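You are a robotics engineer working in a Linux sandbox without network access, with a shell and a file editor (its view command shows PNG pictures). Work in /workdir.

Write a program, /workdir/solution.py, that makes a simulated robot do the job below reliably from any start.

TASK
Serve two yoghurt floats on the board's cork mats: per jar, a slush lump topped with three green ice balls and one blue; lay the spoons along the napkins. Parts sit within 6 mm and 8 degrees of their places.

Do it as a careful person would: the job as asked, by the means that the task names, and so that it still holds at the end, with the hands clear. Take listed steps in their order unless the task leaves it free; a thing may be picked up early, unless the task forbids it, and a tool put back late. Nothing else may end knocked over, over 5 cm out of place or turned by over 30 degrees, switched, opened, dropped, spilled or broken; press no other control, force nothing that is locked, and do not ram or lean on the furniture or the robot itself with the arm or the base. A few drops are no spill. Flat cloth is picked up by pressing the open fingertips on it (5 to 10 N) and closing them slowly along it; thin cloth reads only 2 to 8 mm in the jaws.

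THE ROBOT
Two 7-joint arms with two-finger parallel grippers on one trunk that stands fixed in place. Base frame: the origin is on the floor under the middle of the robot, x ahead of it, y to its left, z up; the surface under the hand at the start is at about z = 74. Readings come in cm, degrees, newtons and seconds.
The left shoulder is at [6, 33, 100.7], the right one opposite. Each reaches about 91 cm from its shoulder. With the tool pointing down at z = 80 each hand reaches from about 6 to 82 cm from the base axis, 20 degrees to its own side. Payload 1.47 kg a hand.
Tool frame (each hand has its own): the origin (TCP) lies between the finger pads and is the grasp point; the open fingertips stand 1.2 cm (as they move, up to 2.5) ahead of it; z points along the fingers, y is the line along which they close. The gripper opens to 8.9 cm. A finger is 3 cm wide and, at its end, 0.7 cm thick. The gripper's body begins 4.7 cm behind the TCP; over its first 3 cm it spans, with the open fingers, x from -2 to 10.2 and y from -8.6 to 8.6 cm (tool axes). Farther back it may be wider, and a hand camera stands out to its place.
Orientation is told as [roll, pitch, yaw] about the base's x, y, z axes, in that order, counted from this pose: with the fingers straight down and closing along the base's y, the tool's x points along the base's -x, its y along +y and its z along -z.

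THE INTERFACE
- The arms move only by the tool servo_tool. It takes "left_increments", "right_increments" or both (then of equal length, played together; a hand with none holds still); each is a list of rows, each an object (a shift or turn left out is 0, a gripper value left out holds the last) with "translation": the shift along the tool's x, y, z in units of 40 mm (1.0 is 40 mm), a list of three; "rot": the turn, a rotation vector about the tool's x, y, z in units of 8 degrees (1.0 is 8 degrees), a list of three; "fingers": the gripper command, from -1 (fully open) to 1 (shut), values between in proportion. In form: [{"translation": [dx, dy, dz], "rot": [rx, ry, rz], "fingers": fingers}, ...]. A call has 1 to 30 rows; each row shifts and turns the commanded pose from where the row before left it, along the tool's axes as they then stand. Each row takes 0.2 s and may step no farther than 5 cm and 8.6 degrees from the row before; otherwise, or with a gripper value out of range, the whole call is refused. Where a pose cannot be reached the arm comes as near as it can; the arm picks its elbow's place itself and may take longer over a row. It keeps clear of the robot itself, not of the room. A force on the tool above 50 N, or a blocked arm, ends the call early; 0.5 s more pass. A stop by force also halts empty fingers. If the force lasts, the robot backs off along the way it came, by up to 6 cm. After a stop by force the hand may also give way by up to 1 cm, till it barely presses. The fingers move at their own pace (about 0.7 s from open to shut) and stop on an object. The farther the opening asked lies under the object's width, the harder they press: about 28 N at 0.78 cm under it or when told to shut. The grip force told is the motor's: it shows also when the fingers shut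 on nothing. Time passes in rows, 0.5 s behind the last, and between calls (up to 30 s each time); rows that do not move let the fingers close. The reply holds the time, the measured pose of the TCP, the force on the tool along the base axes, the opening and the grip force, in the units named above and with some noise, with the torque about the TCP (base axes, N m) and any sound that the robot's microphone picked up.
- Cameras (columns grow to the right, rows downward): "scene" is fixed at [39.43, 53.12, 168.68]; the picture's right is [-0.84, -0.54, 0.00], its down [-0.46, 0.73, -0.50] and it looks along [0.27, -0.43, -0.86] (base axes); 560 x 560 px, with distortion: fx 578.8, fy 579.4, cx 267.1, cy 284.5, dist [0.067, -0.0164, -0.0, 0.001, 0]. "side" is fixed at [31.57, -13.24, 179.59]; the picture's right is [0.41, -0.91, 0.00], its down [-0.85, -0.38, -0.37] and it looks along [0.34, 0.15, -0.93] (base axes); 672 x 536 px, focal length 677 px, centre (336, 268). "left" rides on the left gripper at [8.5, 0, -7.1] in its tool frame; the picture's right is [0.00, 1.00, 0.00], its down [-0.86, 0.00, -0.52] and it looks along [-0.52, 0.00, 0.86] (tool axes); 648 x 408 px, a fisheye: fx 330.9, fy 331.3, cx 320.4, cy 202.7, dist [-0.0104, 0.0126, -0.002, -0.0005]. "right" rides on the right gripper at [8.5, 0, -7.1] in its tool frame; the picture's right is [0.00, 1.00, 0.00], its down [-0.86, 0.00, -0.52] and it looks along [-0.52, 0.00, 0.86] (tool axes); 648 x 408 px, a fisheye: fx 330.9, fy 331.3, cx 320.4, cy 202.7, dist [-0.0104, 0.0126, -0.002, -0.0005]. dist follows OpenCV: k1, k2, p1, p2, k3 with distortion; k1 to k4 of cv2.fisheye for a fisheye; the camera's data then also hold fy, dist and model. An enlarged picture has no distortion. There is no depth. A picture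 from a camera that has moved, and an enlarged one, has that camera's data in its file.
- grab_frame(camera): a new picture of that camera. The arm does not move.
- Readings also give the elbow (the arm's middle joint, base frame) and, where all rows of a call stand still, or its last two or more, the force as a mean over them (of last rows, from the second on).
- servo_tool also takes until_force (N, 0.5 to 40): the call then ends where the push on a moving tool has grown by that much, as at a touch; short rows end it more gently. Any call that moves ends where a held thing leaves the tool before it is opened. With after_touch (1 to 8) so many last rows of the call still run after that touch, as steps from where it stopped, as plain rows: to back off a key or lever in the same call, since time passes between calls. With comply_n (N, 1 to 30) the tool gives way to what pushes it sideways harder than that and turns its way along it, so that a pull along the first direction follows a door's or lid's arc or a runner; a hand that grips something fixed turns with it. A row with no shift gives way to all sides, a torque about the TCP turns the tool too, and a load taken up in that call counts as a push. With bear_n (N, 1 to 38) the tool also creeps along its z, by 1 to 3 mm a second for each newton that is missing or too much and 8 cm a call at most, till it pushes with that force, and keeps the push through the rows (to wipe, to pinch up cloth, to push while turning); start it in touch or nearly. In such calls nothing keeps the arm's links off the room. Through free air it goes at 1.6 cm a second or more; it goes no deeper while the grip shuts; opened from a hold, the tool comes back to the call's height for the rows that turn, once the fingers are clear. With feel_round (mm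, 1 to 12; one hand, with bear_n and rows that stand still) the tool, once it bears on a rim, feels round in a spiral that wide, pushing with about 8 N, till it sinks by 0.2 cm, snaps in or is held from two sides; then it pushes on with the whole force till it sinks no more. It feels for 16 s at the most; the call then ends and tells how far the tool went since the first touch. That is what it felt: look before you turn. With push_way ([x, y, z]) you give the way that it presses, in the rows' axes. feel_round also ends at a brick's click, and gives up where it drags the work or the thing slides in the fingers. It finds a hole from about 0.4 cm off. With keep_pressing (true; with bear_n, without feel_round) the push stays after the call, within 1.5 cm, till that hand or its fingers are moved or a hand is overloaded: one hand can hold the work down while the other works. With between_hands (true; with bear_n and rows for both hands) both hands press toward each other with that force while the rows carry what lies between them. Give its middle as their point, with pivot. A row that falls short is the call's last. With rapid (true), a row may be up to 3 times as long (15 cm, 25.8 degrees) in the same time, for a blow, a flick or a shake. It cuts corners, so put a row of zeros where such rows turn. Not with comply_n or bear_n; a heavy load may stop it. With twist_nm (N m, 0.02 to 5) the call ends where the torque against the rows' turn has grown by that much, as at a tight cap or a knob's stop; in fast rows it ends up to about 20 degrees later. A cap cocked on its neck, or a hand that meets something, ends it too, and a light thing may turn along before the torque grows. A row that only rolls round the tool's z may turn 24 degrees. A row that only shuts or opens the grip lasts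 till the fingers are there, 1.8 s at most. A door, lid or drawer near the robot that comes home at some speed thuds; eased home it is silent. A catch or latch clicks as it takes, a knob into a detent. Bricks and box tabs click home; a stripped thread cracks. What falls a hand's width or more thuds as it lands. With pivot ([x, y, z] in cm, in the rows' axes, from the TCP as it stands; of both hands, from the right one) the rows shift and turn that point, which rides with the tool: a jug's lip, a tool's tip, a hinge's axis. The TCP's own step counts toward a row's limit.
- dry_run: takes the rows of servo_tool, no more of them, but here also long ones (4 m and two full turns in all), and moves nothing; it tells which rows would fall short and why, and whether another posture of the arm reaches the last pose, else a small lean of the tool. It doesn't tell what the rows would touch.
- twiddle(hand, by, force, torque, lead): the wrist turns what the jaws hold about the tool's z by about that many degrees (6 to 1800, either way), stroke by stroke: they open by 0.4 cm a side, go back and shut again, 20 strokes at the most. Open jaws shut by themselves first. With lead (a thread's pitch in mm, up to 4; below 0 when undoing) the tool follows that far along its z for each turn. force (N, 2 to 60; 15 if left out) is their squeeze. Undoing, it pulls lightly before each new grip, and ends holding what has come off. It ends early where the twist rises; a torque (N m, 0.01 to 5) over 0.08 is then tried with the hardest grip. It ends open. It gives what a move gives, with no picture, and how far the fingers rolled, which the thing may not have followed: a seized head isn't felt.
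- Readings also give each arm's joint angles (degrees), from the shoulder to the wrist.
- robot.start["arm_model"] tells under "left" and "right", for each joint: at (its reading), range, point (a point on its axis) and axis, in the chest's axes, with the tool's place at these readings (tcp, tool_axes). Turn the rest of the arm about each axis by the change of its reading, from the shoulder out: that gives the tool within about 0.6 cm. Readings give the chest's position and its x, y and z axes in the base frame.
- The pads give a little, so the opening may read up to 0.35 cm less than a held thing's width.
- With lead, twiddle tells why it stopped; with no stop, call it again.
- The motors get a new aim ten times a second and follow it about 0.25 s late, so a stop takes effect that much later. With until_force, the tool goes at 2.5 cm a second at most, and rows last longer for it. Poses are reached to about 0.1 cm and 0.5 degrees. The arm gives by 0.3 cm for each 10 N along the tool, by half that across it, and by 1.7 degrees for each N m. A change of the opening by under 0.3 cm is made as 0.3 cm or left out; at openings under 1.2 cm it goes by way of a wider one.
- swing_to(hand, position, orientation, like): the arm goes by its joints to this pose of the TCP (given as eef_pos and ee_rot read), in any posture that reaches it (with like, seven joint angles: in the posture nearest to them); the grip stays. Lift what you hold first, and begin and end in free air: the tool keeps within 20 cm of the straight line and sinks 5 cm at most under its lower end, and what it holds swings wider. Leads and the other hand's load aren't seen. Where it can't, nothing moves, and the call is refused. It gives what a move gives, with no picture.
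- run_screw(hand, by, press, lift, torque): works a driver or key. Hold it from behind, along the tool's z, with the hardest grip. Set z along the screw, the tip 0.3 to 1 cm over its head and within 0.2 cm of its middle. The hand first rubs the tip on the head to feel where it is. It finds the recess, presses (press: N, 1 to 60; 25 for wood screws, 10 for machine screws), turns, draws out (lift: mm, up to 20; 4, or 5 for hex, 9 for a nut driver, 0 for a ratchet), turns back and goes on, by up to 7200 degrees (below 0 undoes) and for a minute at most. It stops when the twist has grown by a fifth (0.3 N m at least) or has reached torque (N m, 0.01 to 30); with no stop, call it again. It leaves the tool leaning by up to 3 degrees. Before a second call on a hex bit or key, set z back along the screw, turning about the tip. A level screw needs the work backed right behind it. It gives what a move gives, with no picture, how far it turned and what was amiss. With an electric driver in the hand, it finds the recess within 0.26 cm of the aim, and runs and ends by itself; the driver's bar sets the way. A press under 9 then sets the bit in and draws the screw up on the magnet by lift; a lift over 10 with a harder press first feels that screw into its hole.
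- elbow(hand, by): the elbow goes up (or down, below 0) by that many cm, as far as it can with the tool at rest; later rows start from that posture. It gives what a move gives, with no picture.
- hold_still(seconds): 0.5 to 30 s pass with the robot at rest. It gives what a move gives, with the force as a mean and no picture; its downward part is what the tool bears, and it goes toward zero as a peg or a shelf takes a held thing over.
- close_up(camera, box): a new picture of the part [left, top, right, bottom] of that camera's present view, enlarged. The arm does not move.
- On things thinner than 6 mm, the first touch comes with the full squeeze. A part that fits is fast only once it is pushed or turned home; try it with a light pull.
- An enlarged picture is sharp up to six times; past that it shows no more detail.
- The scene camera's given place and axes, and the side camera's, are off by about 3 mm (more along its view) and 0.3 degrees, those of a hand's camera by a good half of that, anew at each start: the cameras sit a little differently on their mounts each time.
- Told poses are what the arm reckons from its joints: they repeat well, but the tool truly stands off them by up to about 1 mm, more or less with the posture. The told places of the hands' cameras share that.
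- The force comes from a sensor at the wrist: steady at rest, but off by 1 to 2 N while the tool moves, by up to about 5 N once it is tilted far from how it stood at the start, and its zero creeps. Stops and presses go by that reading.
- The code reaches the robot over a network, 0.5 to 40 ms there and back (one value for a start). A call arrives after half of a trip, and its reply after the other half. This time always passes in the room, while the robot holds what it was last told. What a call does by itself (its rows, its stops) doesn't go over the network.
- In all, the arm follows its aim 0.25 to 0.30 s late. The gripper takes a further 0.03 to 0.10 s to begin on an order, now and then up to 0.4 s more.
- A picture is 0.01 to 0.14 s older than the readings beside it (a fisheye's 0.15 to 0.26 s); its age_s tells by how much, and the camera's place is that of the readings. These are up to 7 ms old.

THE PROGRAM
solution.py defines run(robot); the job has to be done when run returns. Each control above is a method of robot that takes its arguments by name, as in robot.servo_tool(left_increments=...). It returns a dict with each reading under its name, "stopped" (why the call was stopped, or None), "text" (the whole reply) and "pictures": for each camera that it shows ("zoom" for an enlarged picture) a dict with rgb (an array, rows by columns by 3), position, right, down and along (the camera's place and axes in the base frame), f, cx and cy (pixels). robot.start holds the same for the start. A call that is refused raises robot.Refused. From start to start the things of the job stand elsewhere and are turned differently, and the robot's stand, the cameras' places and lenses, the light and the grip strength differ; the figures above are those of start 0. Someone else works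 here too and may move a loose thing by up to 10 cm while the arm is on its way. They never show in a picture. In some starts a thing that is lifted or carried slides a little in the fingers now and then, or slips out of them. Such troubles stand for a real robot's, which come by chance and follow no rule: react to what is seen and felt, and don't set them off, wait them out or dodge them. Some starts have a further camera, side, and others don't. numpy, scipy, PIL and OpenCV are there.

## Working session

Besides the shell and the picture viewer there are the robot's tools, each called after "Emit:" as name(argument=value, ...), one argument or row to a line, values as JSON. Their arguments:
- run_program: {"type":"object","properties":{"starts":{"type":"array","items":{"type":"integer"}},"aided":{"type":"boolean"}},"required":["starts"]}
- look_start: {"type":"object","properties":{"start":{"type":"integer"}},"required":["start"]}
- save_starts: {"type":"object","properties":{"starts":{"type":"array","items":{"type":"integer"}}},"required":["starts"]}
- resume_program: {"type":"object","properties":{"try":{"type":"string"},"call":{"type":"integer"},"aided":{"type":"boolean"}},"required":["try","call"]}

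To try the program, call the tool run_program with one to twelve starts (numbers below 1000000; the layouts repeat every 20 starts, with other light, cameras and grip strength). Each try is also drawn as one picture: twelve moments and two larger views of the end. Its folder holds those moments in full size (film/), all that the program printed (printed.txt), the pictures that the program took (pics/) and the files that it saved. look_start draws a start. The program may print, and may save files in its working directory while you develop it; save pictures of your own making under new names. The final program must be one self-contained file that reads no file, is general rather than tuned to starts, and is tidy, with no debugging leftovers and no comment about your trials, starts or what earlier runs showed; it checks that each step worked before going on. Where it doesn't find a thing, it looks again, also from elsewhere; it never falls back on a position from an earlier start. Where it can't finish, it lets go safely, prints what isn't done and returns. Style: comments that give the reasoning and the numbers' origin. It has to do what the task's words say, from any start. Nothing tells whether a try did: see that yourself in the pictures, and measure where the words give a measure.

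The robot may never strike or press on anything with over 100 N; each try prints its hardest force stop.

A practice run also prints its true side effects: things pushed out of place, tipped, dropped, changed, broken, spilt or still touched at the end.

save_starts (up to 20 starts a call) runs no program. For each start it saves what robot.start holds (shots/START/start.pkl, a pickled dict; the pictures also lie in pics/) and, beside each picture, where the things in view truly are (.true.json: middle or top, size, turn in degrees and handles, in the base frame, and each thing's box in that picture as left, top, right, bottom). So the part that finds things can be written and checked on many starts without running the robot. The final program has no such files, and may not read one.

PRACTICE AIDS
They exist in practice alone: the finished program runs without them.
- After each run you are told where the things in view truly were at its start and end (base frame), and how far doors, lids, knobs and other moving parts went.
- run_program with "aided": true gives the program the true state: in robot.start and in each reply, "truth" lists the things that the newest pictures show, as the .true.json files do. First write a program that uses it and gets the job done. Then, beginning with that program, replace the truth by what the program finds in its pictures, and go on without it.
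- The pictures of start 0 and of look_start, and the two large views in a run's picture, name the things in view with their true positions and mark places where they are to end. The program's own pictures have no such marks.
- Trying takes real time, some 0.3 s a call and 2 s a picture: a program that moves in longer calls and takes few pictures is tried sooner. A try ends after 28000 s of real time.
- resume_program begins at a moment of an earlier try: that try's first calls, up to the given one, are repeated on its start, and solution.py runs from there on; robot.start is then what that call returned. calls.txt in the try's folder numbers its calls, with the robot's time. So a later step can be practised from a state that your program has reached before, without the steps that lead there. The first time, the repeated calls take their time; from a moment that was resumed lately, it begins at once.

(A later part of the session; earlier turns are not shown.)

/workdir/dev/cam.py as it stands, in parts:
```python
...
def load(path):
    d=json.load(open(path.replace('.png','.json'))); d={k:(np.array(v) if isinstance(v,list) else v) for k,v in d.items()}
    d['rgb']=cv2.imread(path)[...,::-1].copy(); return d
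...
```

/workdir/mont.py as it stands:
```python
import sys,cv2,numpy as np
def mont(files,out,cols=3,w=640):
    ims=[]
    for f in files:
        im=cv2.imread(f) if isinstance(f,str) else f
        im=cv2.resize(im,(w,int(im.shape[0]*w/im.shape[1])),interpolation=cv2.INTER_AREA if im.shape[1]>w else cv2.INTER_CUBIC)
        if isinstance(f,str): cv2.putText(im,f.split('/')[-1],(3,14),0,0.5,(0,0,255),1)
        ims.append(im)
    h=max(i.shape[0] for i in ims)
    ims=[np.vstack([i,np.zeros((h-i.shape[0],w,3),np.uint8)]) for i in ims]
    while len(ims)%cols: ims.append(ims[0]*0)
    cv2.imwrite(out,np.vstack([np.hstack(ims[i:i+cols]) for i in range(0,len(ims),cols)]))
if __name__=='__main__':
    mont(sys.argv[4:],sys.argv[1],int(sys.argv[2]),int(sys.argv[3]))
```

```bash
mkdir -p /workdir/src; cd /workdir
cat > src/b_arm.py <<'E'


# ---------------------------------------------------------------------------------------------
# Arms.  A pose is [x, y, z, heading, tilt, roll]: the heading is the way the hand's camera
# stands out from the tool, the tilt swings the fingers toward that heading about their closing
# line (which so stays level), and the roll tips the closing line.

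HANDS = ("left", "right")
SIDE = {"left": 1.0, "right": -1.0}
OPEN = 8.9                    # widest opening of the jaws
PAD = 1.55                    # half the width of a finger pad


def unit(degrees):
    """Level direction(s) as 3-vectors."""
    a = np.radians(degrees)
    return np.stack([np.cos(a), np.sin(a), 0.0 * a], -1)


def wrap(degrees):
    return (degrees + 180.0) % 360.0 - 180.0


def tool_axes(pose):
    """The tool's x, y, z axes as matrix columns, for one pose or an array of poses."""
    pose = np.asarray(pose, float)
    angles = np.stack([pose[..., 5], -pose[..., 4], pose[..., 3]], -1).reshape(-1, 3)
    turned = Rotation.from_euler("xyz", angles, degrees=True).as_matrix()
    return turned.reshape(pose.shape[:-1] + (3, 3)) * [1.0, -1.0, -1.0]


def pose_with(point, in_tool, heading, tilt, roll=0.0):
    """The pose that brings the tool-frame point in_tool to the given point of the room."""
    pose = np.array([0.0, 0.0, 0.0, heading, tilt, roll])
    pose[:3] = point - tool_axes(pose) @ in_tool
    return pose


def shifted(pose, by):
    return pose + np.r_[by, 0.0, 0.0, 0.0]


def backed_to(pose, z):
    """The pose drawn back along the fingers until the TCP is at least at height z."""
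    along = tool_axes(pose)[:, 2]
    return shifted(pose, along * max(z - pose[2], 0.0) / along[2])


def tip(gap):
    """How far the fingertips stand ahead of the TCP: they swing on 5.5 cm links, from 1.2 cm
    when fully open to 2.5 cm when nearly shut."""
    return np.sqrt(5.5 ** 2 - (gap / 2 - 0.9) ** 2) - 3.0


class Arm:
    """One arm: what it can reach, and moves between poses."""

    def __init__(self, link, hand):
        self.link, self.hand = link, hand
        model = link.robot.start["arm_model"][hand]
        joints = np.array(model["point"]) + link.reading["chest position"]
        self.shoulder = joints[0]
        upper, fore = (np.linalg.norm(joints[a] - joints[b]) for a, b in ((3, 0), (4, 3)))
        self.span = upper + fore
        # The wrist's middle lies behind the TCP and off the tool's axis, to any side.
        along = np.array(model["tool_axes"][2])
        wrist = np.array(model["tcp"]) - model["point"][4]
        self.wrist_back = wrist @ along
        self.wrist_side = np.linalg.norm(wrist - self.wrist_back * along)
        self.aim = None
        self.sync()

    def bearing(self, point):
        """Direction from the shoulder to the point(s): the heading with the last joint midway."""
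        d = np.asarray(point)[..., :2] - self.shoulder[:2]
        return np.degrees(np.arctan2(d[..., 1], d[..., 0]))

    def read(self, name):
        return self.link.reading[f"{self.hand}_{name}"]

    @property
    def gap(self):
        return self.read("finger_gap")

    def measured(self):
        """The pose as read, its heading counted through as the last joint stands."""
        roll, pitch, yaw = self.read("ee_rot")
        place = np.array(self.read("eef_pos"))
        if self.aim is None:
            near = self.bearing(place) + SIDE[self.hand] * self.read("joint angles")[6]
        else:
            near = self.aim[3]
        return np.r_[place, near + wrap(yaw + 180.0 - near), pitch, -roll]

    def sync(self):
        """Go on from the measured pose, so that small offsets never add up."""
        self.aim = self.measured()

    def slack(self, poses):
        """Reach to spare (cm) at each pose; below zero it is out of the arm's range."""
        poses = np.asarray(poses)
        along = tool_axes(poses)[..., 2]
        flange = poses[..., :3] - self.wrist_back * along
        d = flange - self.shoulder
        axial = (d * along).sum(-1)
        radial = np.linalg.norm(d - axial[..., None] * along, axis=-1)
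        stretch = np.hypot(axial, radial - self.wrist_side)
        # The last joint ends at 175 degrees; 25 are kept for the elbow's own swing.
        twist = 150.0 - np.abs(poses[..., 3] - self.bearing(flange))
        # Near the shoulder the elbow folds up and the first joint would have to whip round.
        folded = np.minimum(stretch - 22.0, np.hypot(d[..., 0], d[..., 1]) - 17.0)
        return np.minimum(np.minimum(self.span - 0.8 - stretch, folded), twist / 5.0)

    def rows(self, poses, gap=None):
        """Servo rows that lead through the poses, each in the axes of the one before."""
        rows, last = [], self.aim
        for pose in poses:
            axes = tool_axes(last)
            turn = Rotation.from_matrix(axes.T @ tool_axes(pose)).as_rotvec(degrees=True)
            rows.append({"translation": (axes.T @ (pose[:3] - last[:3]) / 4.0).tolist(),
                         "rot": (turn / 8.0).tolist()})
            last = pose
        if gap is not None:
            rows[0]["fingers"] = float(np.clip(1.0 - 2.0 * gap / OPEN, -1.0, 1.0))
        return rows

    def steps(self, way, step):
        """The waypoints cut into rows of at most step cm and 8 degrees, eased at each end."""
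        poses, last = [], self.aim
        for goal in way:
            d = goal - last
            length = max(np.linalg.norm(d[:3]) / step, np.abs(d[3:]).sum() / 8.0)
            if length > 1e-3:
                count = np.arange(1.0, np.ceil(length) + 3)
                speed = np.minimum(np.minimum(count, count[::-1]) / 3.0, 1.0)
                poses += [last + d * s for s in np.cumsum(speed) / speed.sum()]
            last = goal
        return poses or [last]

    def play(self, poses, gap=None, **options):
        """Run the poses as rows; returns why that was stopped, or None."""
        for first in range(0, len(poses), 30):
            part = poses[first:first + 30]
            stopped = self.link.servo({self.hand: self.rows(part, gap)}, **options)
            self.aim = part[-1]
            if stopped:
                self.sync()
                return stopped
        return None

    def move(self, *way, step=4.0, gap=None):
        return self.play(self.steps(way, step), gap)

    def feel(self, goal, force, step):
        """Move in a line until the push grows by force; returns True if something was met."""
        count = max(1, int(np.ceil(np.linalg.norm(goal[:3] - self.aim[:3]) / step)))
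        poses = np.linspace(self.aim, goal, count + 1)[1:]
        return self.play(list(poses), until_force=force) is not None

    def grip(self, gap):
        """Set the opening; the still rows behind it cover the gripper's late start."""
        self.play([self.aim] * 3, gap)

    def settle(self):
        """Let the arm come to rest: it follows 0.3 s late and pictures are up to 0.3 s old."""
        self.link.reading = self.link.robot.hold_still(seconds=0.5)
        self.sync()


class Link:
    """The robot's controls, with the newest readings."""

    def __init__(self, robot):
        self.robot, self.reading = robot, robot.start

    def servo(self, rows, **options):
        named = {f"{hand}_increments": r for hand, r in rows.items()}
        self.reading = self.robot.servo_tool(**named, **options)
        return self.reading["stopped"]

    def together(self, goals):
        """Move both arms at once, each in a line to its goal pose."""
        ways = {arm: arm.steps([goal], 4.0) for arm, goal in goals.items()}
        count = max(len(way) for way in ways.values())
        ways = {arm: way + way[-1:] * (count - len(way)) for arm, way in ways.items()}
        for first in range(0, count, 30):
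            parts = {arm: way[first:first + 30] for arm, way in ways.items()}
            stopped = self.servo({arm.hand: arm.rows(part) for arm, part in parts.items()})
            for arm, part in parts.items():
                arm.aim = part[-1]
                if stopped:
                    arm.sync()
            if stopped:
                return stopped
        return None
E
cat > src/a_head.py <<'E'
import numpy as np, cv2, json
from scipy.spatial.transform import Rotation
E
cat > dev/survey_run.py <<'E'
CAM=np.array([8.5,0,-7.1])
def run(robot):
    link=Link(robot);L,R=Arm(link,'left'),Arm(link,'right');log=[]
    # camera place (left hand), heading, tilt; the right hand takes the mirrored list half a round later
    V=[(42,38,0,15),(72,38,0,28),(74,12,-10,28),(44,12,-10,15)]
    def pose(a,i):
        x,y,h,t=V[i];s=SIDE[a.hand]
        return pose_with([x,y*s,111],CAM,h*s,t)
    for i,j in ((0,0),(1,1),(2,1),(1,2),(0,3),(3,0)):
        new=[a for a,k in ((L,i),(R,j)) if (a.hand,k) not in [l['key'] for l in log]]
        st=link.together({L:pose(L,i),R:pose(R,j)})
        L.settle();R.sync()
        for a,k in ((L,i),(R,j)):
            if a in new:
                d=robot.grab_frame(camera=a.hand)
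                log.append(dict(key=(a.hand,k),pose=a.aim.tolist(),gap=a.gap,truth=d.get('truth')))
                e=a.aim-pose(a,k)
                if np.abs(e).max()>.5 or st: print(a.hand,k,e.round(1),st,a.read('joint angles'))
    json.dump(log,open('log.json','w'))
    print(link.reading['time_s'],L.read('joint angles'),R.read('joint angles'))
E
cat src/a_head.py src/b_arm.py dev/survey_run.py > solution.py; python3 - <<'E'
import pickle,numpy as np
exec(open('/workdir/solution.py').read())
class Rb: pass
r=Rb();r.start=pickle.load(open('/workdir/shots/5/start.pkl','rb'))
l=Link(r);a=Arm(l,'left');b=Arm(l,'right');print(a.aim,b.aim,a.span,a.wrist_back,a.wrist_side,b.wrist_back)
for x,y,h,t in [(42,38,0,15),(72,38,0,28),(74,12,-10,28),(44,12,-10,15)]:
    p=pose_with([x,y,111],CAM,h,t);print(p.round(1),a.slack(p))
print(max(np.linalg.norm(r['translation']) for r in a.rows(a.steps([p],4.0))),max(np.linalg.norm(r['rot']) for r in a.rows(a.steps([p],4.0))))
E
```

```text
[ 4.874e+01  2.179e+01  9.822e+01 -1.798e+02  0.000e+00  1.000e-01] [  34.62  -61.01  103.58 -180.      0.     -0.  ] 64.87778041431908 24.674217000000002 7.603148332162574 24.681705
[ 35.6  38.  101.9   0.   15.    0. ] 6.397213440782902
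[ 67.8  38.  100.7   0.   28.    0. ] 16.628701576792906
[ 69.9  12.7 100.7 -10.   28.    0. ] 11.910002862963601
[ 37.7  13.1 101.9 -10.   15.    0. ] 11.621300929961023
0.1511691436089341 0.8878063397212567
```

Emit:
run_program(
  starts=[5,26],
  aided=true,
)

```text
start 5: the program ran to its end; ended at 26 s after 20 calls; force stops 0; side effects: none; picture: runs/010_start5/film.png
truly, at the start (base frame, cm): serving board middle [58.0, 5.0, 74.9], turned -90.0 degrees; glass jar middle [76.2, 30.7, 78.6], turned 118.0 degrees; slush lump middle [51.0, 37.1, 75.7], turned -96.0 degrees; float spoon middle [73.9, -23.3, 76.1], turned -95.0 degrees; green ice ball middle [70.8, 2.6, 75.2], turned 158.0 degrees; green ice ball middle [78.9, -33.7, 75.2], turned 3.0 degrees; green ice ball middle [45.5, -1.5, 75.2], turned -21.0 degrees; blue ice ball middle [58.3, -38.3, 75.2], turned -29.0 degrees; glass jar middle [45.3, 9.3, 78.6], turned -179.0 degrees; slush lump middle [50.3, 29.2, 75.7], turned -96.0 degrees; float spoon middle [73.5, -28.4, 76.1], turned -95.0 degrees; green ice ball middle [42.6, -30.6, 75.2], turned -173.0 degrees; green ice ball middle [36.1, -21.4, 75.2], turned 99.0 degrees; green ice ball middle [42.1, -11.4, 75.2], turned -114.0 degrees; blue ice ball middle [35.7, -27.1, 75.2], turned -95.0 degrees; slush dish middle [50.7, 33.1, 74.4], turned -96.0 degrees
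truly, at the end (base frame, cm): serving board middle [58.0, 5.0, 74.9], turned -90.0 degrees; glass jar middle [76.2, 30.7, 78.6], turned 118.0 degrees; slush lump middle [51.0, 37.1, 75.7], turned -96.0 degrees; float spoon middle [73.9, -23.3, 76.1], turned -95.0 degrees; green ice ball middle [70.8, 2.6, 75.2], turned 158.0 degrees; green ice ball middle [78.9, -33.7, 75.2], turned 3.0 degrees; green ice ball middle [45.5, -1.5, 75.2], turned -21.0 degrees; blue ice ball middle [58.3, -38.3, 75.2], turned -29.0 degrees; glass jar middle [45.3, 9.3, 78.6], turned -179.0 degrees; slush lump middle [50.3, 29.2, 75.7], turned -96.0 degrees; float spoon middle [73.5, -28.4, 76.1], turned -95.0 degrees; green ice ball middle [42.6, -30.6, 75.2], turned -173.0 degrees; green ice ball middle [36.1, -21.4, 75.2], turned 99.0 degrees; green ice ball middle [42.1, -11.4, 75.2], turned -114.0 degrees; blue ice ball middle [35.7, -27.1, 75.2], turned -95.0 degrees; slush dish middle [50.7, 33.1, 74.4], turned -96.0 degrees
left 1 [ 0.   0.1 -0.2 -0.1 -0.6 -0. ] None [33.8, 13.1, -41.8, 108.3, 19.2, 35.6, -18.2]
left 2 [ 0.1  0.  -0.1 -0.1  0.6  0.4] None [49.2, 22.7, -35.6, 96.4, 14.0, 36.9, -0.1]
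25.5 [39.7, -31.4, -3.8, 141.0, -9.5, 57.0, 30.1] [12.3, -51.8, -17.8, 151.1, -15.3, 64.8, 4.0]

start 26: the program ran to its end; ended at 27 s after 20 calls; force stops 0; side effects: none; picture: runs/010_start26/film.png
truly, at the start (base frame, cm): serving board middle [43.5, 2.9, 74.9], turned 10.0 degrees; glass jar middle [57.3, 42.0, 78.6], turned -148.0 degrees; slush lump middle [58.8, 28.7, 75.7], turned -54.0 degrees; float spoon middle [70.8, -23.1, 76.1], turned -81.0 degrees; green ice ball middle [66.9, -8.2, 75.2], turned -153.0 degrees; green ice ball middle [51.1, -11.8, 75.2], turned 31.0 degrees; green ice ball middle [33.7, -27.9, 75.2], turned -101.0 degrees; blue ice ball middle [48.9, -42.2, 75.2], turned 130.0 degrees; glass jar middle [75.9, 15.7, 78.6], turned 85.0 degrees; slush lump middle [63.5, 22.2, 75.7], turned -54.0 degrees; float spoon middle [71.7, -28.2, 76.1], turned -81.0 degrees; green ice ball middle [44.5, -21.5, 75.2], turned -67.0 degrees; green ice ball middle [51.4, -31.1, 75.7], turned -2.0 degrees; green ice ball middle [73.7, -14.5, 75.2], turned -89.0 degrees; blue ice ball middle [61.1, -46.7, 75.2], turned -144.0 degrees; ice ball mould middle [53.7, -28.8, 74.4], turned -86.0 degrees
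truly, at the end (base frame, cm): serving board middle [43.5, 2.9, 74.9], turned 10.0 degrees; glass jar middle [57.3, 42.0, 78.6], turned -148.0 degrees; slush lump middle [58.8, 28.7, 75.7], turned -54.0 degrees; float spoon middle [70.8, -23.1, 76.1], turned -81.0 degrees; green ice ball middle [66.9, -8.2, 75.2], turned -153.0 degrees; green ice ball middle [51.1, -11.8, 75.2], turned 31.0 degrees; green ice ball middle [33.7, -27.9, 75.2], turned -101.0 degrees; blue ice ball middle [48.9, -42.2, 75.2], turned 130.0 degrees; glass jar middle [75.9, 15.7, 78.6], turned 85.0 degrees; slush lump middle [63.5, 22.2, 75.7], turned -54.0 degrees; float spoon middle [71.7, -28.2, 76.1], turned -81.0 degrees; green ice ball middle [44.5, -21.5, 75.2], turned -67.0 degrees; green ice ball middle [51.4, -31.1, 75.7], turned -2.0 degrees; green ice ball middle [73.7, -14.5, 75.2], turned -89.0 degrees; blue ice ball middle [61.1, -46.7, 75.2], turned -144.0 degrees; ice ball mould middle [53.7, -28.8, 74.4], turned -86.0 degrees
26.9 [4.5, -34.7, 25.7, 140.7, 11.6, 57.3, 13.1] [18.5, -53.7, -22.3, 151.0, -20.3, 66.1, 8.4]
```

```bash
cd /workdir && ls && ls src dev runs && cat src/a_head.py src/b_arm.py && cat dev/survey_run.py && cat dev/cam.py
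```

```text
dev
m.png
m2.png
m_scene0.png
m_scene1.png
mont.py
pics
rect1.py
runs
shots
solution.py
src
start0
t1.py
dev:
cam.py
lib0.py
survey_run.py

runs:
002_start0
003_start0
004_start0
005_start3
006_start3
009_start0
010_start26
010_start5

src:
a_head.py
b_arm.py
import numpy as np, cv2, json
from scipy.spatial.transform import Rotation


# ---------------------------------------------------------------------------------------------
# Arms.  A pose is [x, y, z, heading, tilt, roll]: the heading is the way the hand's camera
# stands out from the tool, the tilt swings the fingers toward that heading about their closing
# line (which so stays level), and the roll tips the closing line.

HANDS = ("left", "right")
SIDE = {"left": 1.0, "right": -1.0}
OPEN = 8.9                    # widest opening of the jaws
PAD = 1.55                    # half the width of a finger pad


def unit(degrees):
    """Level direction(s) as 3-vectors."""
    a = np.radians(degrees)
    return np.stack([np.cos(a), np.sin(a), 0.0 * a], -1)


def wrap(degrees):
    return (degrees + 180.0) % 360.0 - 180.0


def tool_axes(pose):
    """The tool's x, y, z axes as matrix columns, for one pose or an array of poses."""
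    pose = np.asarray(pose, float)
    angles = np.stack([pose[..., 5], -pose[..., 4], pose[..., 3]], -1).reshape(-1, 3)
    turned = Rotation.from_euler("xyz", angles, degrees=True).as_matrix()
    return turned.reshape(pose.shape[:-1] + (3, 3)) * [1.0, -1.0, -1.0]


def pose_with(point, in_tool, heading, tilt, roll=0.0):
    """The pose that brings the tool-frame point in_tool to the given point of the room."""
    pose = np.array([0.0, 0.0, 0.0, heading, tilt, roll])
    pose[:3] = point - tool_axes(pose) @ in_tool
    return pose


def shifted(pose, by):
    return pose + np.r_[by, 0.0, 0.0, 0.0]


def backed_to(pose, z):
    """The pose drawn back along the fingers until the TCP is at least at height z."""
    along = tool_axes(pose)[:, 2]
    return shifted(pose, along * max(z - pose[2], 0.0) / along[2])


def tip(gap):
    """How far the fingertips stand ahead of the TCP: they swing on 5.5 cm links, from 1.2 cm
    when fully open to 2.5 cm when nearly shut."""
    return np.sqrt(5.5 ** 2 - (gap / 2 - 0.9) ** 2) - 3.0


class Arm:
    """One arm: what it can reach, and moves between poses."""

    def __init__(self, link, hand):
        self.link, self.hand = link, hand
        model = link.robot.start["arm_model"][hand]
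        joints = np.array(model["point"]) + link.reading["chest position"]
        self.shoulder = joints[0]
        upper, fore = (np.linalg.norm(joints[a] - joints[b]) for a, b in ((3, 0), (4, 3)))
        self.span = upper + fore
        # The wrist's middle lies behind the TCP and off the tool's axis, to any side.
        along = np.array(model["tool_axes"][2])
        wrist = np.array(model["tcp"]) - model["point"][4]
        self.wrist_back = wrist @ along
        self.wrist_side = np.linalg.norm(wrist - self.wrist_back * along)
        self.aim = None
        self.sync()

    def bearing(self, point):
        """Direction from the shoulder to the point(s): the heading with the last joint midway."""
        d = np.asarray(point)[..., :2] - self.shoulder[:2]
        return np.degrees(np.arctan2(d[..., 1], d[..., 0]))

    def read(self, name):
        return self.link.reading[f"{self.hand}_{name}"]

    @property
    def gap(self):
        return self.read("finger_gap")

    def measured(self):
        """The pose as read, its heading counted through as the last joint stands."""
        roll, pitch, yaw = self.read("ee_rot")
        place = np.array(self.read("eef_pos"))
        if self.aim is None:
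            near = self.bearing(place) + SIDE[self.hand] * self.read("joint angles")[6]
        else:
            near = self.aim[3]
        return np.r_[place, near + wrap(yaw + 180.0 - near), pitch, -roll]

    def sync(self):
        """Go on from the measured pose, so that small offsets never add up."""
        self.aim = self.measured()

    def slack(self, poses):
        """Reach to spare (cm) at each pose; below zero it is out of the arm's range."""
        poses = np.asarray(poses)
        along = tool_axes(poses)[..., 2]
        flange = poses[..., :3] - self.wrist_back * along
        d = flange - self.shoulder
        axial = (d * along).sum(-1)
        radial = np.linalg.norm(d - axial[..., None] * along, axis=-1)
        stretch = np.hypot(axial, radial - self.wrist_side)
        # The last joint ends at 175 degrees; 25 are kept for the elbow's own swing.
        twist = 150.0 - np.abs(poses[..., 3] - self.bearing(flange))
        # Near the shoulder the elbow folds up and the first joint would have to whip round.
        folded = np.minimum(stretch - 22.0, np.hypot(d[..., 0], d[..., 1]) - 17.0)
        return np.minimum(np.minimum(self.span - 0.8 - stretch, folded), twist / 5.0)

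    def rows(self, poses, gap=None):
        """Servo rows that lead through the poses, each in the axes of the one before."""
        rows, last = [], self.aim
        for pose in poses:
            axes = tool_axes(last)
            turn = Rotation.from_matrix(axes.T @ tool_axes(pose)).as_rotvec(degrees=True)
            rows.append({"translation": (axes.T @ (pose[:3] - last[:3]) / 4.0).tolist(),
                         "rot": (turn / 8.0).tolist()})
            last = pose
        if gap is not None:
            rows[0]["fingers"] = float(np.clip(1.0 - 2.0 * gap / OPEN, -1.0, 1.0))
        return rows

    def steps(self, way, step):
        """The waypoints cut into rows of at most step cm and 8 degrees, eased at each end."""
        poses, last = [], self.aim
        for goal in way:
            d = goal - last
            length = max(np.linalg.norm(d[:3]) / step, np.abs(d[3:]).sum() / 8.0)
            if length > 1e-3:
                count = np.arange(1.0, np.ceil(length) + 3)
                speed = np.minimum(np.minimum(count, count[::-1]) / 3.0, 1.0)
                poses += [last + d * s for s in np.cumsum(speed) / speed.sum()]
            last = goal
        return poses or [last]

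    def play(self, poses, gap=None, **options):
        """Run the poses as rows; returns why that was stopped, or None."""
        for first in range(0, len(poses), 30):
            part = poses[first:first + 30]
            stopped = self.link.servo({self.hand: self.rows(part, gap)}, **options)
            self.aim = part[-1]
            if stopped:
                self.sync()
                return stopped
        return None

    def move(self, *way, step=4.0, gap=None):
        return self.play(self.steps(way, step), gap)

    def feel(self, goal, force, step):
        """Move in a line until the push grows by force; returns True if something was met."""
        count = max(1, int(np.ceil(np.linalg.norm(goal[:3] - self.aim[:3]) / step)))
        poses = np.linspace(self.aim, goal, count + 1)[1:]
        return self.play(list(poses), until_force=force) is not None

    def grip(self, gap):
        """Set the opening; the still rows behind it cover the gripper's late start."""
        self.play([self.aim] * 3, gap)

    def settle(self):
        """Let the arm come to rest: it follows 0.3 s late and pictures are up to 0.3 s old."""
        self.link.reading = self.link.robot.hold_still(seconds=0.5)
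        self.sync()


class Link:
    """The robot's controls, with the newest readings."""

    def __init__(self, robot):
        self.robot, self.reading = robot, robot.start

    def servo(self, rows, **options):
        named = {f"{hand}_increments": r for hand, r in rows.items()}
        self.reading = self.robot.servo_tool(**named, **options)
        return self.reading["stopped"]

    def together(self, goals):
        """Move both arms at once, each in a line to its goal pose."""
        ways = {arm: arm.steps([goal], 4.0) for arm, goal in goals.items()}
        count = max(len(way) for way in ways.values())
        ways = {arm: way + way[-1:] * (count - len(way)) for arm, way in ways.items()}
        for first in range(0, count, 30):
            parts = {arm: way[first:first + 30] for arm, way in ways.items()}
            stopped = self.servo({arm.hand: arm.rows(part) for arm, part in parts.items()})
            for arm, part in parts.items():
                arm.aim = part[-1]
                if stopped:
                    arm.sync()
            if stopped:
                return stopped
        return None
CAM=np.array([8.5,0,-7.1])
def run(robot):
    link=Link(robot);L,R=Arm(link,'left'),Arm(link,'right');log=[]
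    # camera place (left hand), heading, tilt; the right hand takes the mirrored list half a round later
    V=[(42,38,0,15),(72,38,0,28),(74,12,-10,28),(44,12,-10,15)]
    def pose(a,i):
        x,y,h,t=V[i];s=SIDE[a.hand]
        return pose_with([x,y*s,111],CAM,h*s,t)
    for i,j in ((0,0),(1,1),(2,1),(1,2),(0,3),(3,0)):
        new=[a for a,k in ((L,i),(R,j)) if (a.hand,k) not in [l['key'] for l in log]]
        st=link.together({L:pose(L,i),R:pose(R,j)})
        L.settle();R.sync()
        for a,k in ((L,i),(R,j)):
            if a in new:
                d=robot.grab_frame(camera=a.hand)
                log.append(dict(key=(a.hand,k),pose=a.aim.tolist(),gap=a.gap,truth=d.get('truth')))
                e=a.aim-pose(a,k)
                if np.abs(e).max()>.5 or st: print(a.hand,k,e.round(1),st,a.read('joint angles'))
    json.dump(log,open('log.json','w'))
    print(link.reading['time_s'],L.read('joint angles'),R.read('joint angles'))
import numpy as np, cv2, json
def load(path):
    d=json.load(open(path.replace('.png','.json'))); d={k:(np.array(v) if isinstance(v,list) else v) for k,v in d.items()}
    d['rgb']=cv2.imread(path)[...,::-1].copy(); return d
def project(c,P):
    P=np.asarray(P,float); q=(P-c['position'])@np.array([c['right'],c['down'],c['along']]).T
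    x,y,z=q[...,0],q[...,1],q[...,2]
    m=c.get('model')
    if m=='fisheye':
        r=np.hypot(x,y)+1e-9; th=np.arctan2(r,z); k=c['dist']; t2=th*th
        s=th*(1+t2*(k[0]+t2*(k[1]+t2*(k[2]+t2*k[3]))))/r; u,v=x*s,y*s
    else:
        u,v=x/z,y/z
        if m=='radial':
            k1,k2,p1,p2,k3=c['dist'];r2=u*u+v*v;g=1+r2*(k1+r2*(k2+r2*k3))
            u,v=u*g+2*p1*u*v+p2*(r2+2*u*u),v*g+p1*(r2+2*v*v)+2*p2*u*v
    return np.stack([c['cx']+c['f']*u,c['cy']+c.get('fy',c['f'])*v],-1)
def plane(c,o,ex,ey,w,h,S,grid=True):
    a=(np.arange(int(w*S))+.5)/S-w/2;b=(np.arange(int(h*S))+.5)/S-h/2
    P=np.array(o)+a[None,:,None]*np.array(ex)+b[:,None,None]*np.array(ey)
    uv=project(c,P).astype(np.float32)
    im=cv2.remap(c['rgb'][...,::-1].copy(),uv[...,0]-.5,uv[...,1]-.5,cv2.INTER_CUBIC)
    if grid:
        for i in range(-int(w/2),int(w/2)+1):
            for j in range(-int(h/2),int(h/2)+1):
                cv2.circle(im,(int((i+w/2)*S),int((j+h/2)*S)),2 if i and j else 3,(0,0,255),-1)
    return im
```

```bash
cd /workdir; ls runs/010_start5 runs/010_start5/pics; cat mont.py
```

```text
runs/010_start5:
calls.txt
film
film.png
log.json
pics
printed.txt
solution.py

runs/010_start5/pics:
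000_left.json
000_left.png
000_right.json
000_right.png
000_scene.json
000_scene.png
000_side.json
000_side.png
004_left.json
004_left.png
005_right.json
005_right.png
008_left.json
008_left.png
009_right.json
009_right.png
013_left.json
013_left.png
016_right.json
016_right.png
020_right.json
020_right.png
023_left.json
023_left.png
import sys,cv2,numpy as np
def mont(files,out,cols=3,w=640):
    ims=[]
    for f in files:
        im=cv2.imread(f) if isinstance(f,str) else f
        im=cv2.resize(im,(w,int(im.shape[0]*w/im.shape[1])),interpolation=cv2.INTER_AREA if im.shape[1]>w else cv2.INTER_CUBIC)
        if isinstance(f,str): cv2.putText(im,f.split('/')[-1],(3,14),0,0.5,(0,0,255),1)
        ims.append(im)
    h=max(i.shape[0] for i in ims)
    ims=[np.vstack([i,np.zeros((h-i.shape[0],w,3),np.uint8)]) for i in ims]
    while len(ims)%cols: ims.append(ims[0]*0)
    cv2.imwrite(out,np.vstack([np.hstack(ims[i:i+cols]) for i in range(0,len(ims),cols)]))
if __name__=='__main__':
    mont(sys.argv[4:],sys.argv[1],int(sys.argv[2]),int(sys.argv[3]))
```

```bash
cd /workdir && P=runs/010_start5/pics; python3 mont.py m.png 2 648 $P/004_left.png $P/005_right.png $P/008_left.png $P/009_right.png $P/013_left.png $P/016_right.png $P/023_left.png $P/020_right.png; P=runs/010_start26/pics; python3 mont.py m2.png 2 648 $P/004_left.png $P/005_right.png $P/008_left.png $P/009_right.png $P/013_left.png $P/016_right.png $P/023_left.png $P/020_right.png; python3 -c "
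import json
l=json.load(open('runs/010_start5/log.json'))
print(l[0]['key'],l[0]['pose'],l[0]['gap']);print(l[0]['truth'])"; cat runs/010_start5/pics/004_left.json; cat runs/010_start5/printed.txt
```

```text
['left', 0] [35.68, 37.99, 101.94, -0.10000000000002274, 15.2, -0.1] 8.89
[{'name': 'serving board', 'centre': [58.0, 5.0, 74.9], 'size': [32.0, 14.0, 1.7], 'yaw': -90.0, 'tilt': 0, 'foot_top_z': [74.0, 75.7]}, {'name': 'glass jar', 'centre': [76.2, 30.7, 78.6], 'size': [8.1, 8.1, 9.2], 'yaw': 118.0, 'tilt': 0, 'foot_top_z': [74.0, 83.2]}, {'name': 'slush lump', 'centre': [51.0, 37.1, 75.7], 'size': [5.0, 4.9, 2.6], 'yaw': -96.0, 'tilt': 0, 'foot_top_z': [74.4, 77.0]}, {'name': 'float spoon', 'centre': [73.9, -23.3, 76.1], 'size': [2.5, 14.2, 1.0], 'yaw': -95.0, 'tilt': 0, 'foot_top_z': [75.6, 76.6]}, {'name': 'green ice ball', 'centre': [70.8, 2.6, 75.2], 'size': [2.4, 2.4, 2.4], 'yaw': 158.0, 'tilt': 0, 'foot_top_z': [74.0, 76.4]}, {'name': 'green ice ball', 'centre': [78.9, -33.7, 75.2], 'size': [2.4, 2.4, 2.4], 'yaw': 3.0, 'tilt': 0, 'foot_top_z': [74.0, 76.4]}, {'name': 'green ice ball', 'centre': [45.5, -1.5, 75.2], 'size': [2.4, 2.4, 2.4], 'yaw': -21.0, 'tilt': 0, 'foot_top_z': [74.0, 76.4]}, {'name': 'blue ice ball', 'centre': [58.3, -38.3, 75.2], 'size': [2.4, 2.4, 2.4], 'yaw': -29.0, 'tilt': 0, 'foot_top_z': [74.0, 76.4]}, {'name': 'glass jar', 'centre': [45.3, 9.3, 78.6], 'size': [8.1, 8.1, 9.2], 'yaw': -179.0, 'tilt': 0, 'foot_top_z': [74.0, 83.2]}, {'name': 'slush lump', 'centre': [50.3, 29.2, 75.7], 'size': [5.0, 4.9, 2.6], 'yaw': -96.0, 'tilt': 0, 'foot_top_z': [74.4, 77.0]}, {'name': 'float spoon', 'centre': [73.5, -28.4, 76.1], 'size': [2.5, 14.2, 1.0], 'yaw': -95.0, 'tilt': 0, 'foot_top_z': [75.6, 76.6]}, {'name': 'green ice ball', 'centre': [42.6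, -30.6, 75.2], 'size': [2.4, 2.4, 2.4], 'yaw': -173.0, 'tilt': 0, 'foot_top_z': [74.0, 76.4]}, {'name': 'green ice ball', 'centre': [36.1, -21.4, 75.2], 'size': [2.4, 2.4, 2.4], 'yaw': 99.0, 'tilt': 0, 'foot_top_z': [74.0, 76.4]}, {'name': 'green ice ball', 'centre': [42.1, -11.4, 75.2], 'size': [2.4, 2.4, 2.4], 'yaw': -114.0, 'tilt': 0, 'foot_top_z': [74.0, 76.4]}, {'name': 'blue ice ball', 'centre': [35.7, -27.1, 75.2], 'size': [2.4, 2.4, 2.4], 'yaw': -95.0, 'tilt': 0, 'foot_top_z': [74.0, 76.4]}, {'name': 'slush dish', 'centre': [50.7, 33.1, 74.4], 'size': [17.0, 8.5, 0.9], 'yaw': -96.0, 'tilt': 0, 'foot_top_z': [74.0, 74.9]}]
{"position": [42.1, 38.0, 111.05], "right": [-0.0023, -1.0, 0.0022], "down": [-0.9613, 0.0027, 0.2755], "along": [-0.2755, -0.0015, -0.9613], "f": 330.9, "cx": 320.4, "cy": 202.7, "fy": 331.3, "dist": [-0.0104, 0.0126, -0.002, -0.0005], "model": "fisheye", "age_s": 0.193}left 1 [ 0.   0.1 -0.2 -0.1 -0.6 -0. ] None [33.8, 13.1, -41.8, 108.3, 19.2, 35.6, -18.2]
left 2 [ 0.1  0.  -0.1 -0.1  0.6  0.4] None [49.2, 22.7, -35.6, 96.4, 14.0, 36.9, -0.1]
25.5 [39.7, -31.4, -3.8, 141.0, -9.5, 57.0, 30.1] [12.3, -51.8, -17.8, 151.1, -15.3, 64.8, 4.0][ WARN:0@0.048] global loadsave.cpp:275 findDecoder imread_('runs/010_start26/pics/016_right.png'): can't open/read file: check file path/integrity
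Traceback (most recent call last):
  File "/workdir/mont.py", line 14, in <module>
    mont(sys.argv[4:],sys.argv[1],int(sys.argv[2]),int(sys.argv[3]))
    ~~~~^^^^^^^^^^^^^^^^^^^^^^^^^^^^^^^^^^^^^^^^^^^^^^^^^^^^^^^^^^^^
  File "/workdir/mont.py", line 6, in mont
    im=cv2.resize(im,(w,int(im.shape[0]*w/im.shape[1])),interpolation=cv2.INTER_AREA if im.shape[1]>w else cv2.INTER_CUBIC)
                            ^^^^^^^^
AttributeError: 'NoneType' object has no attribute 'shape'
```

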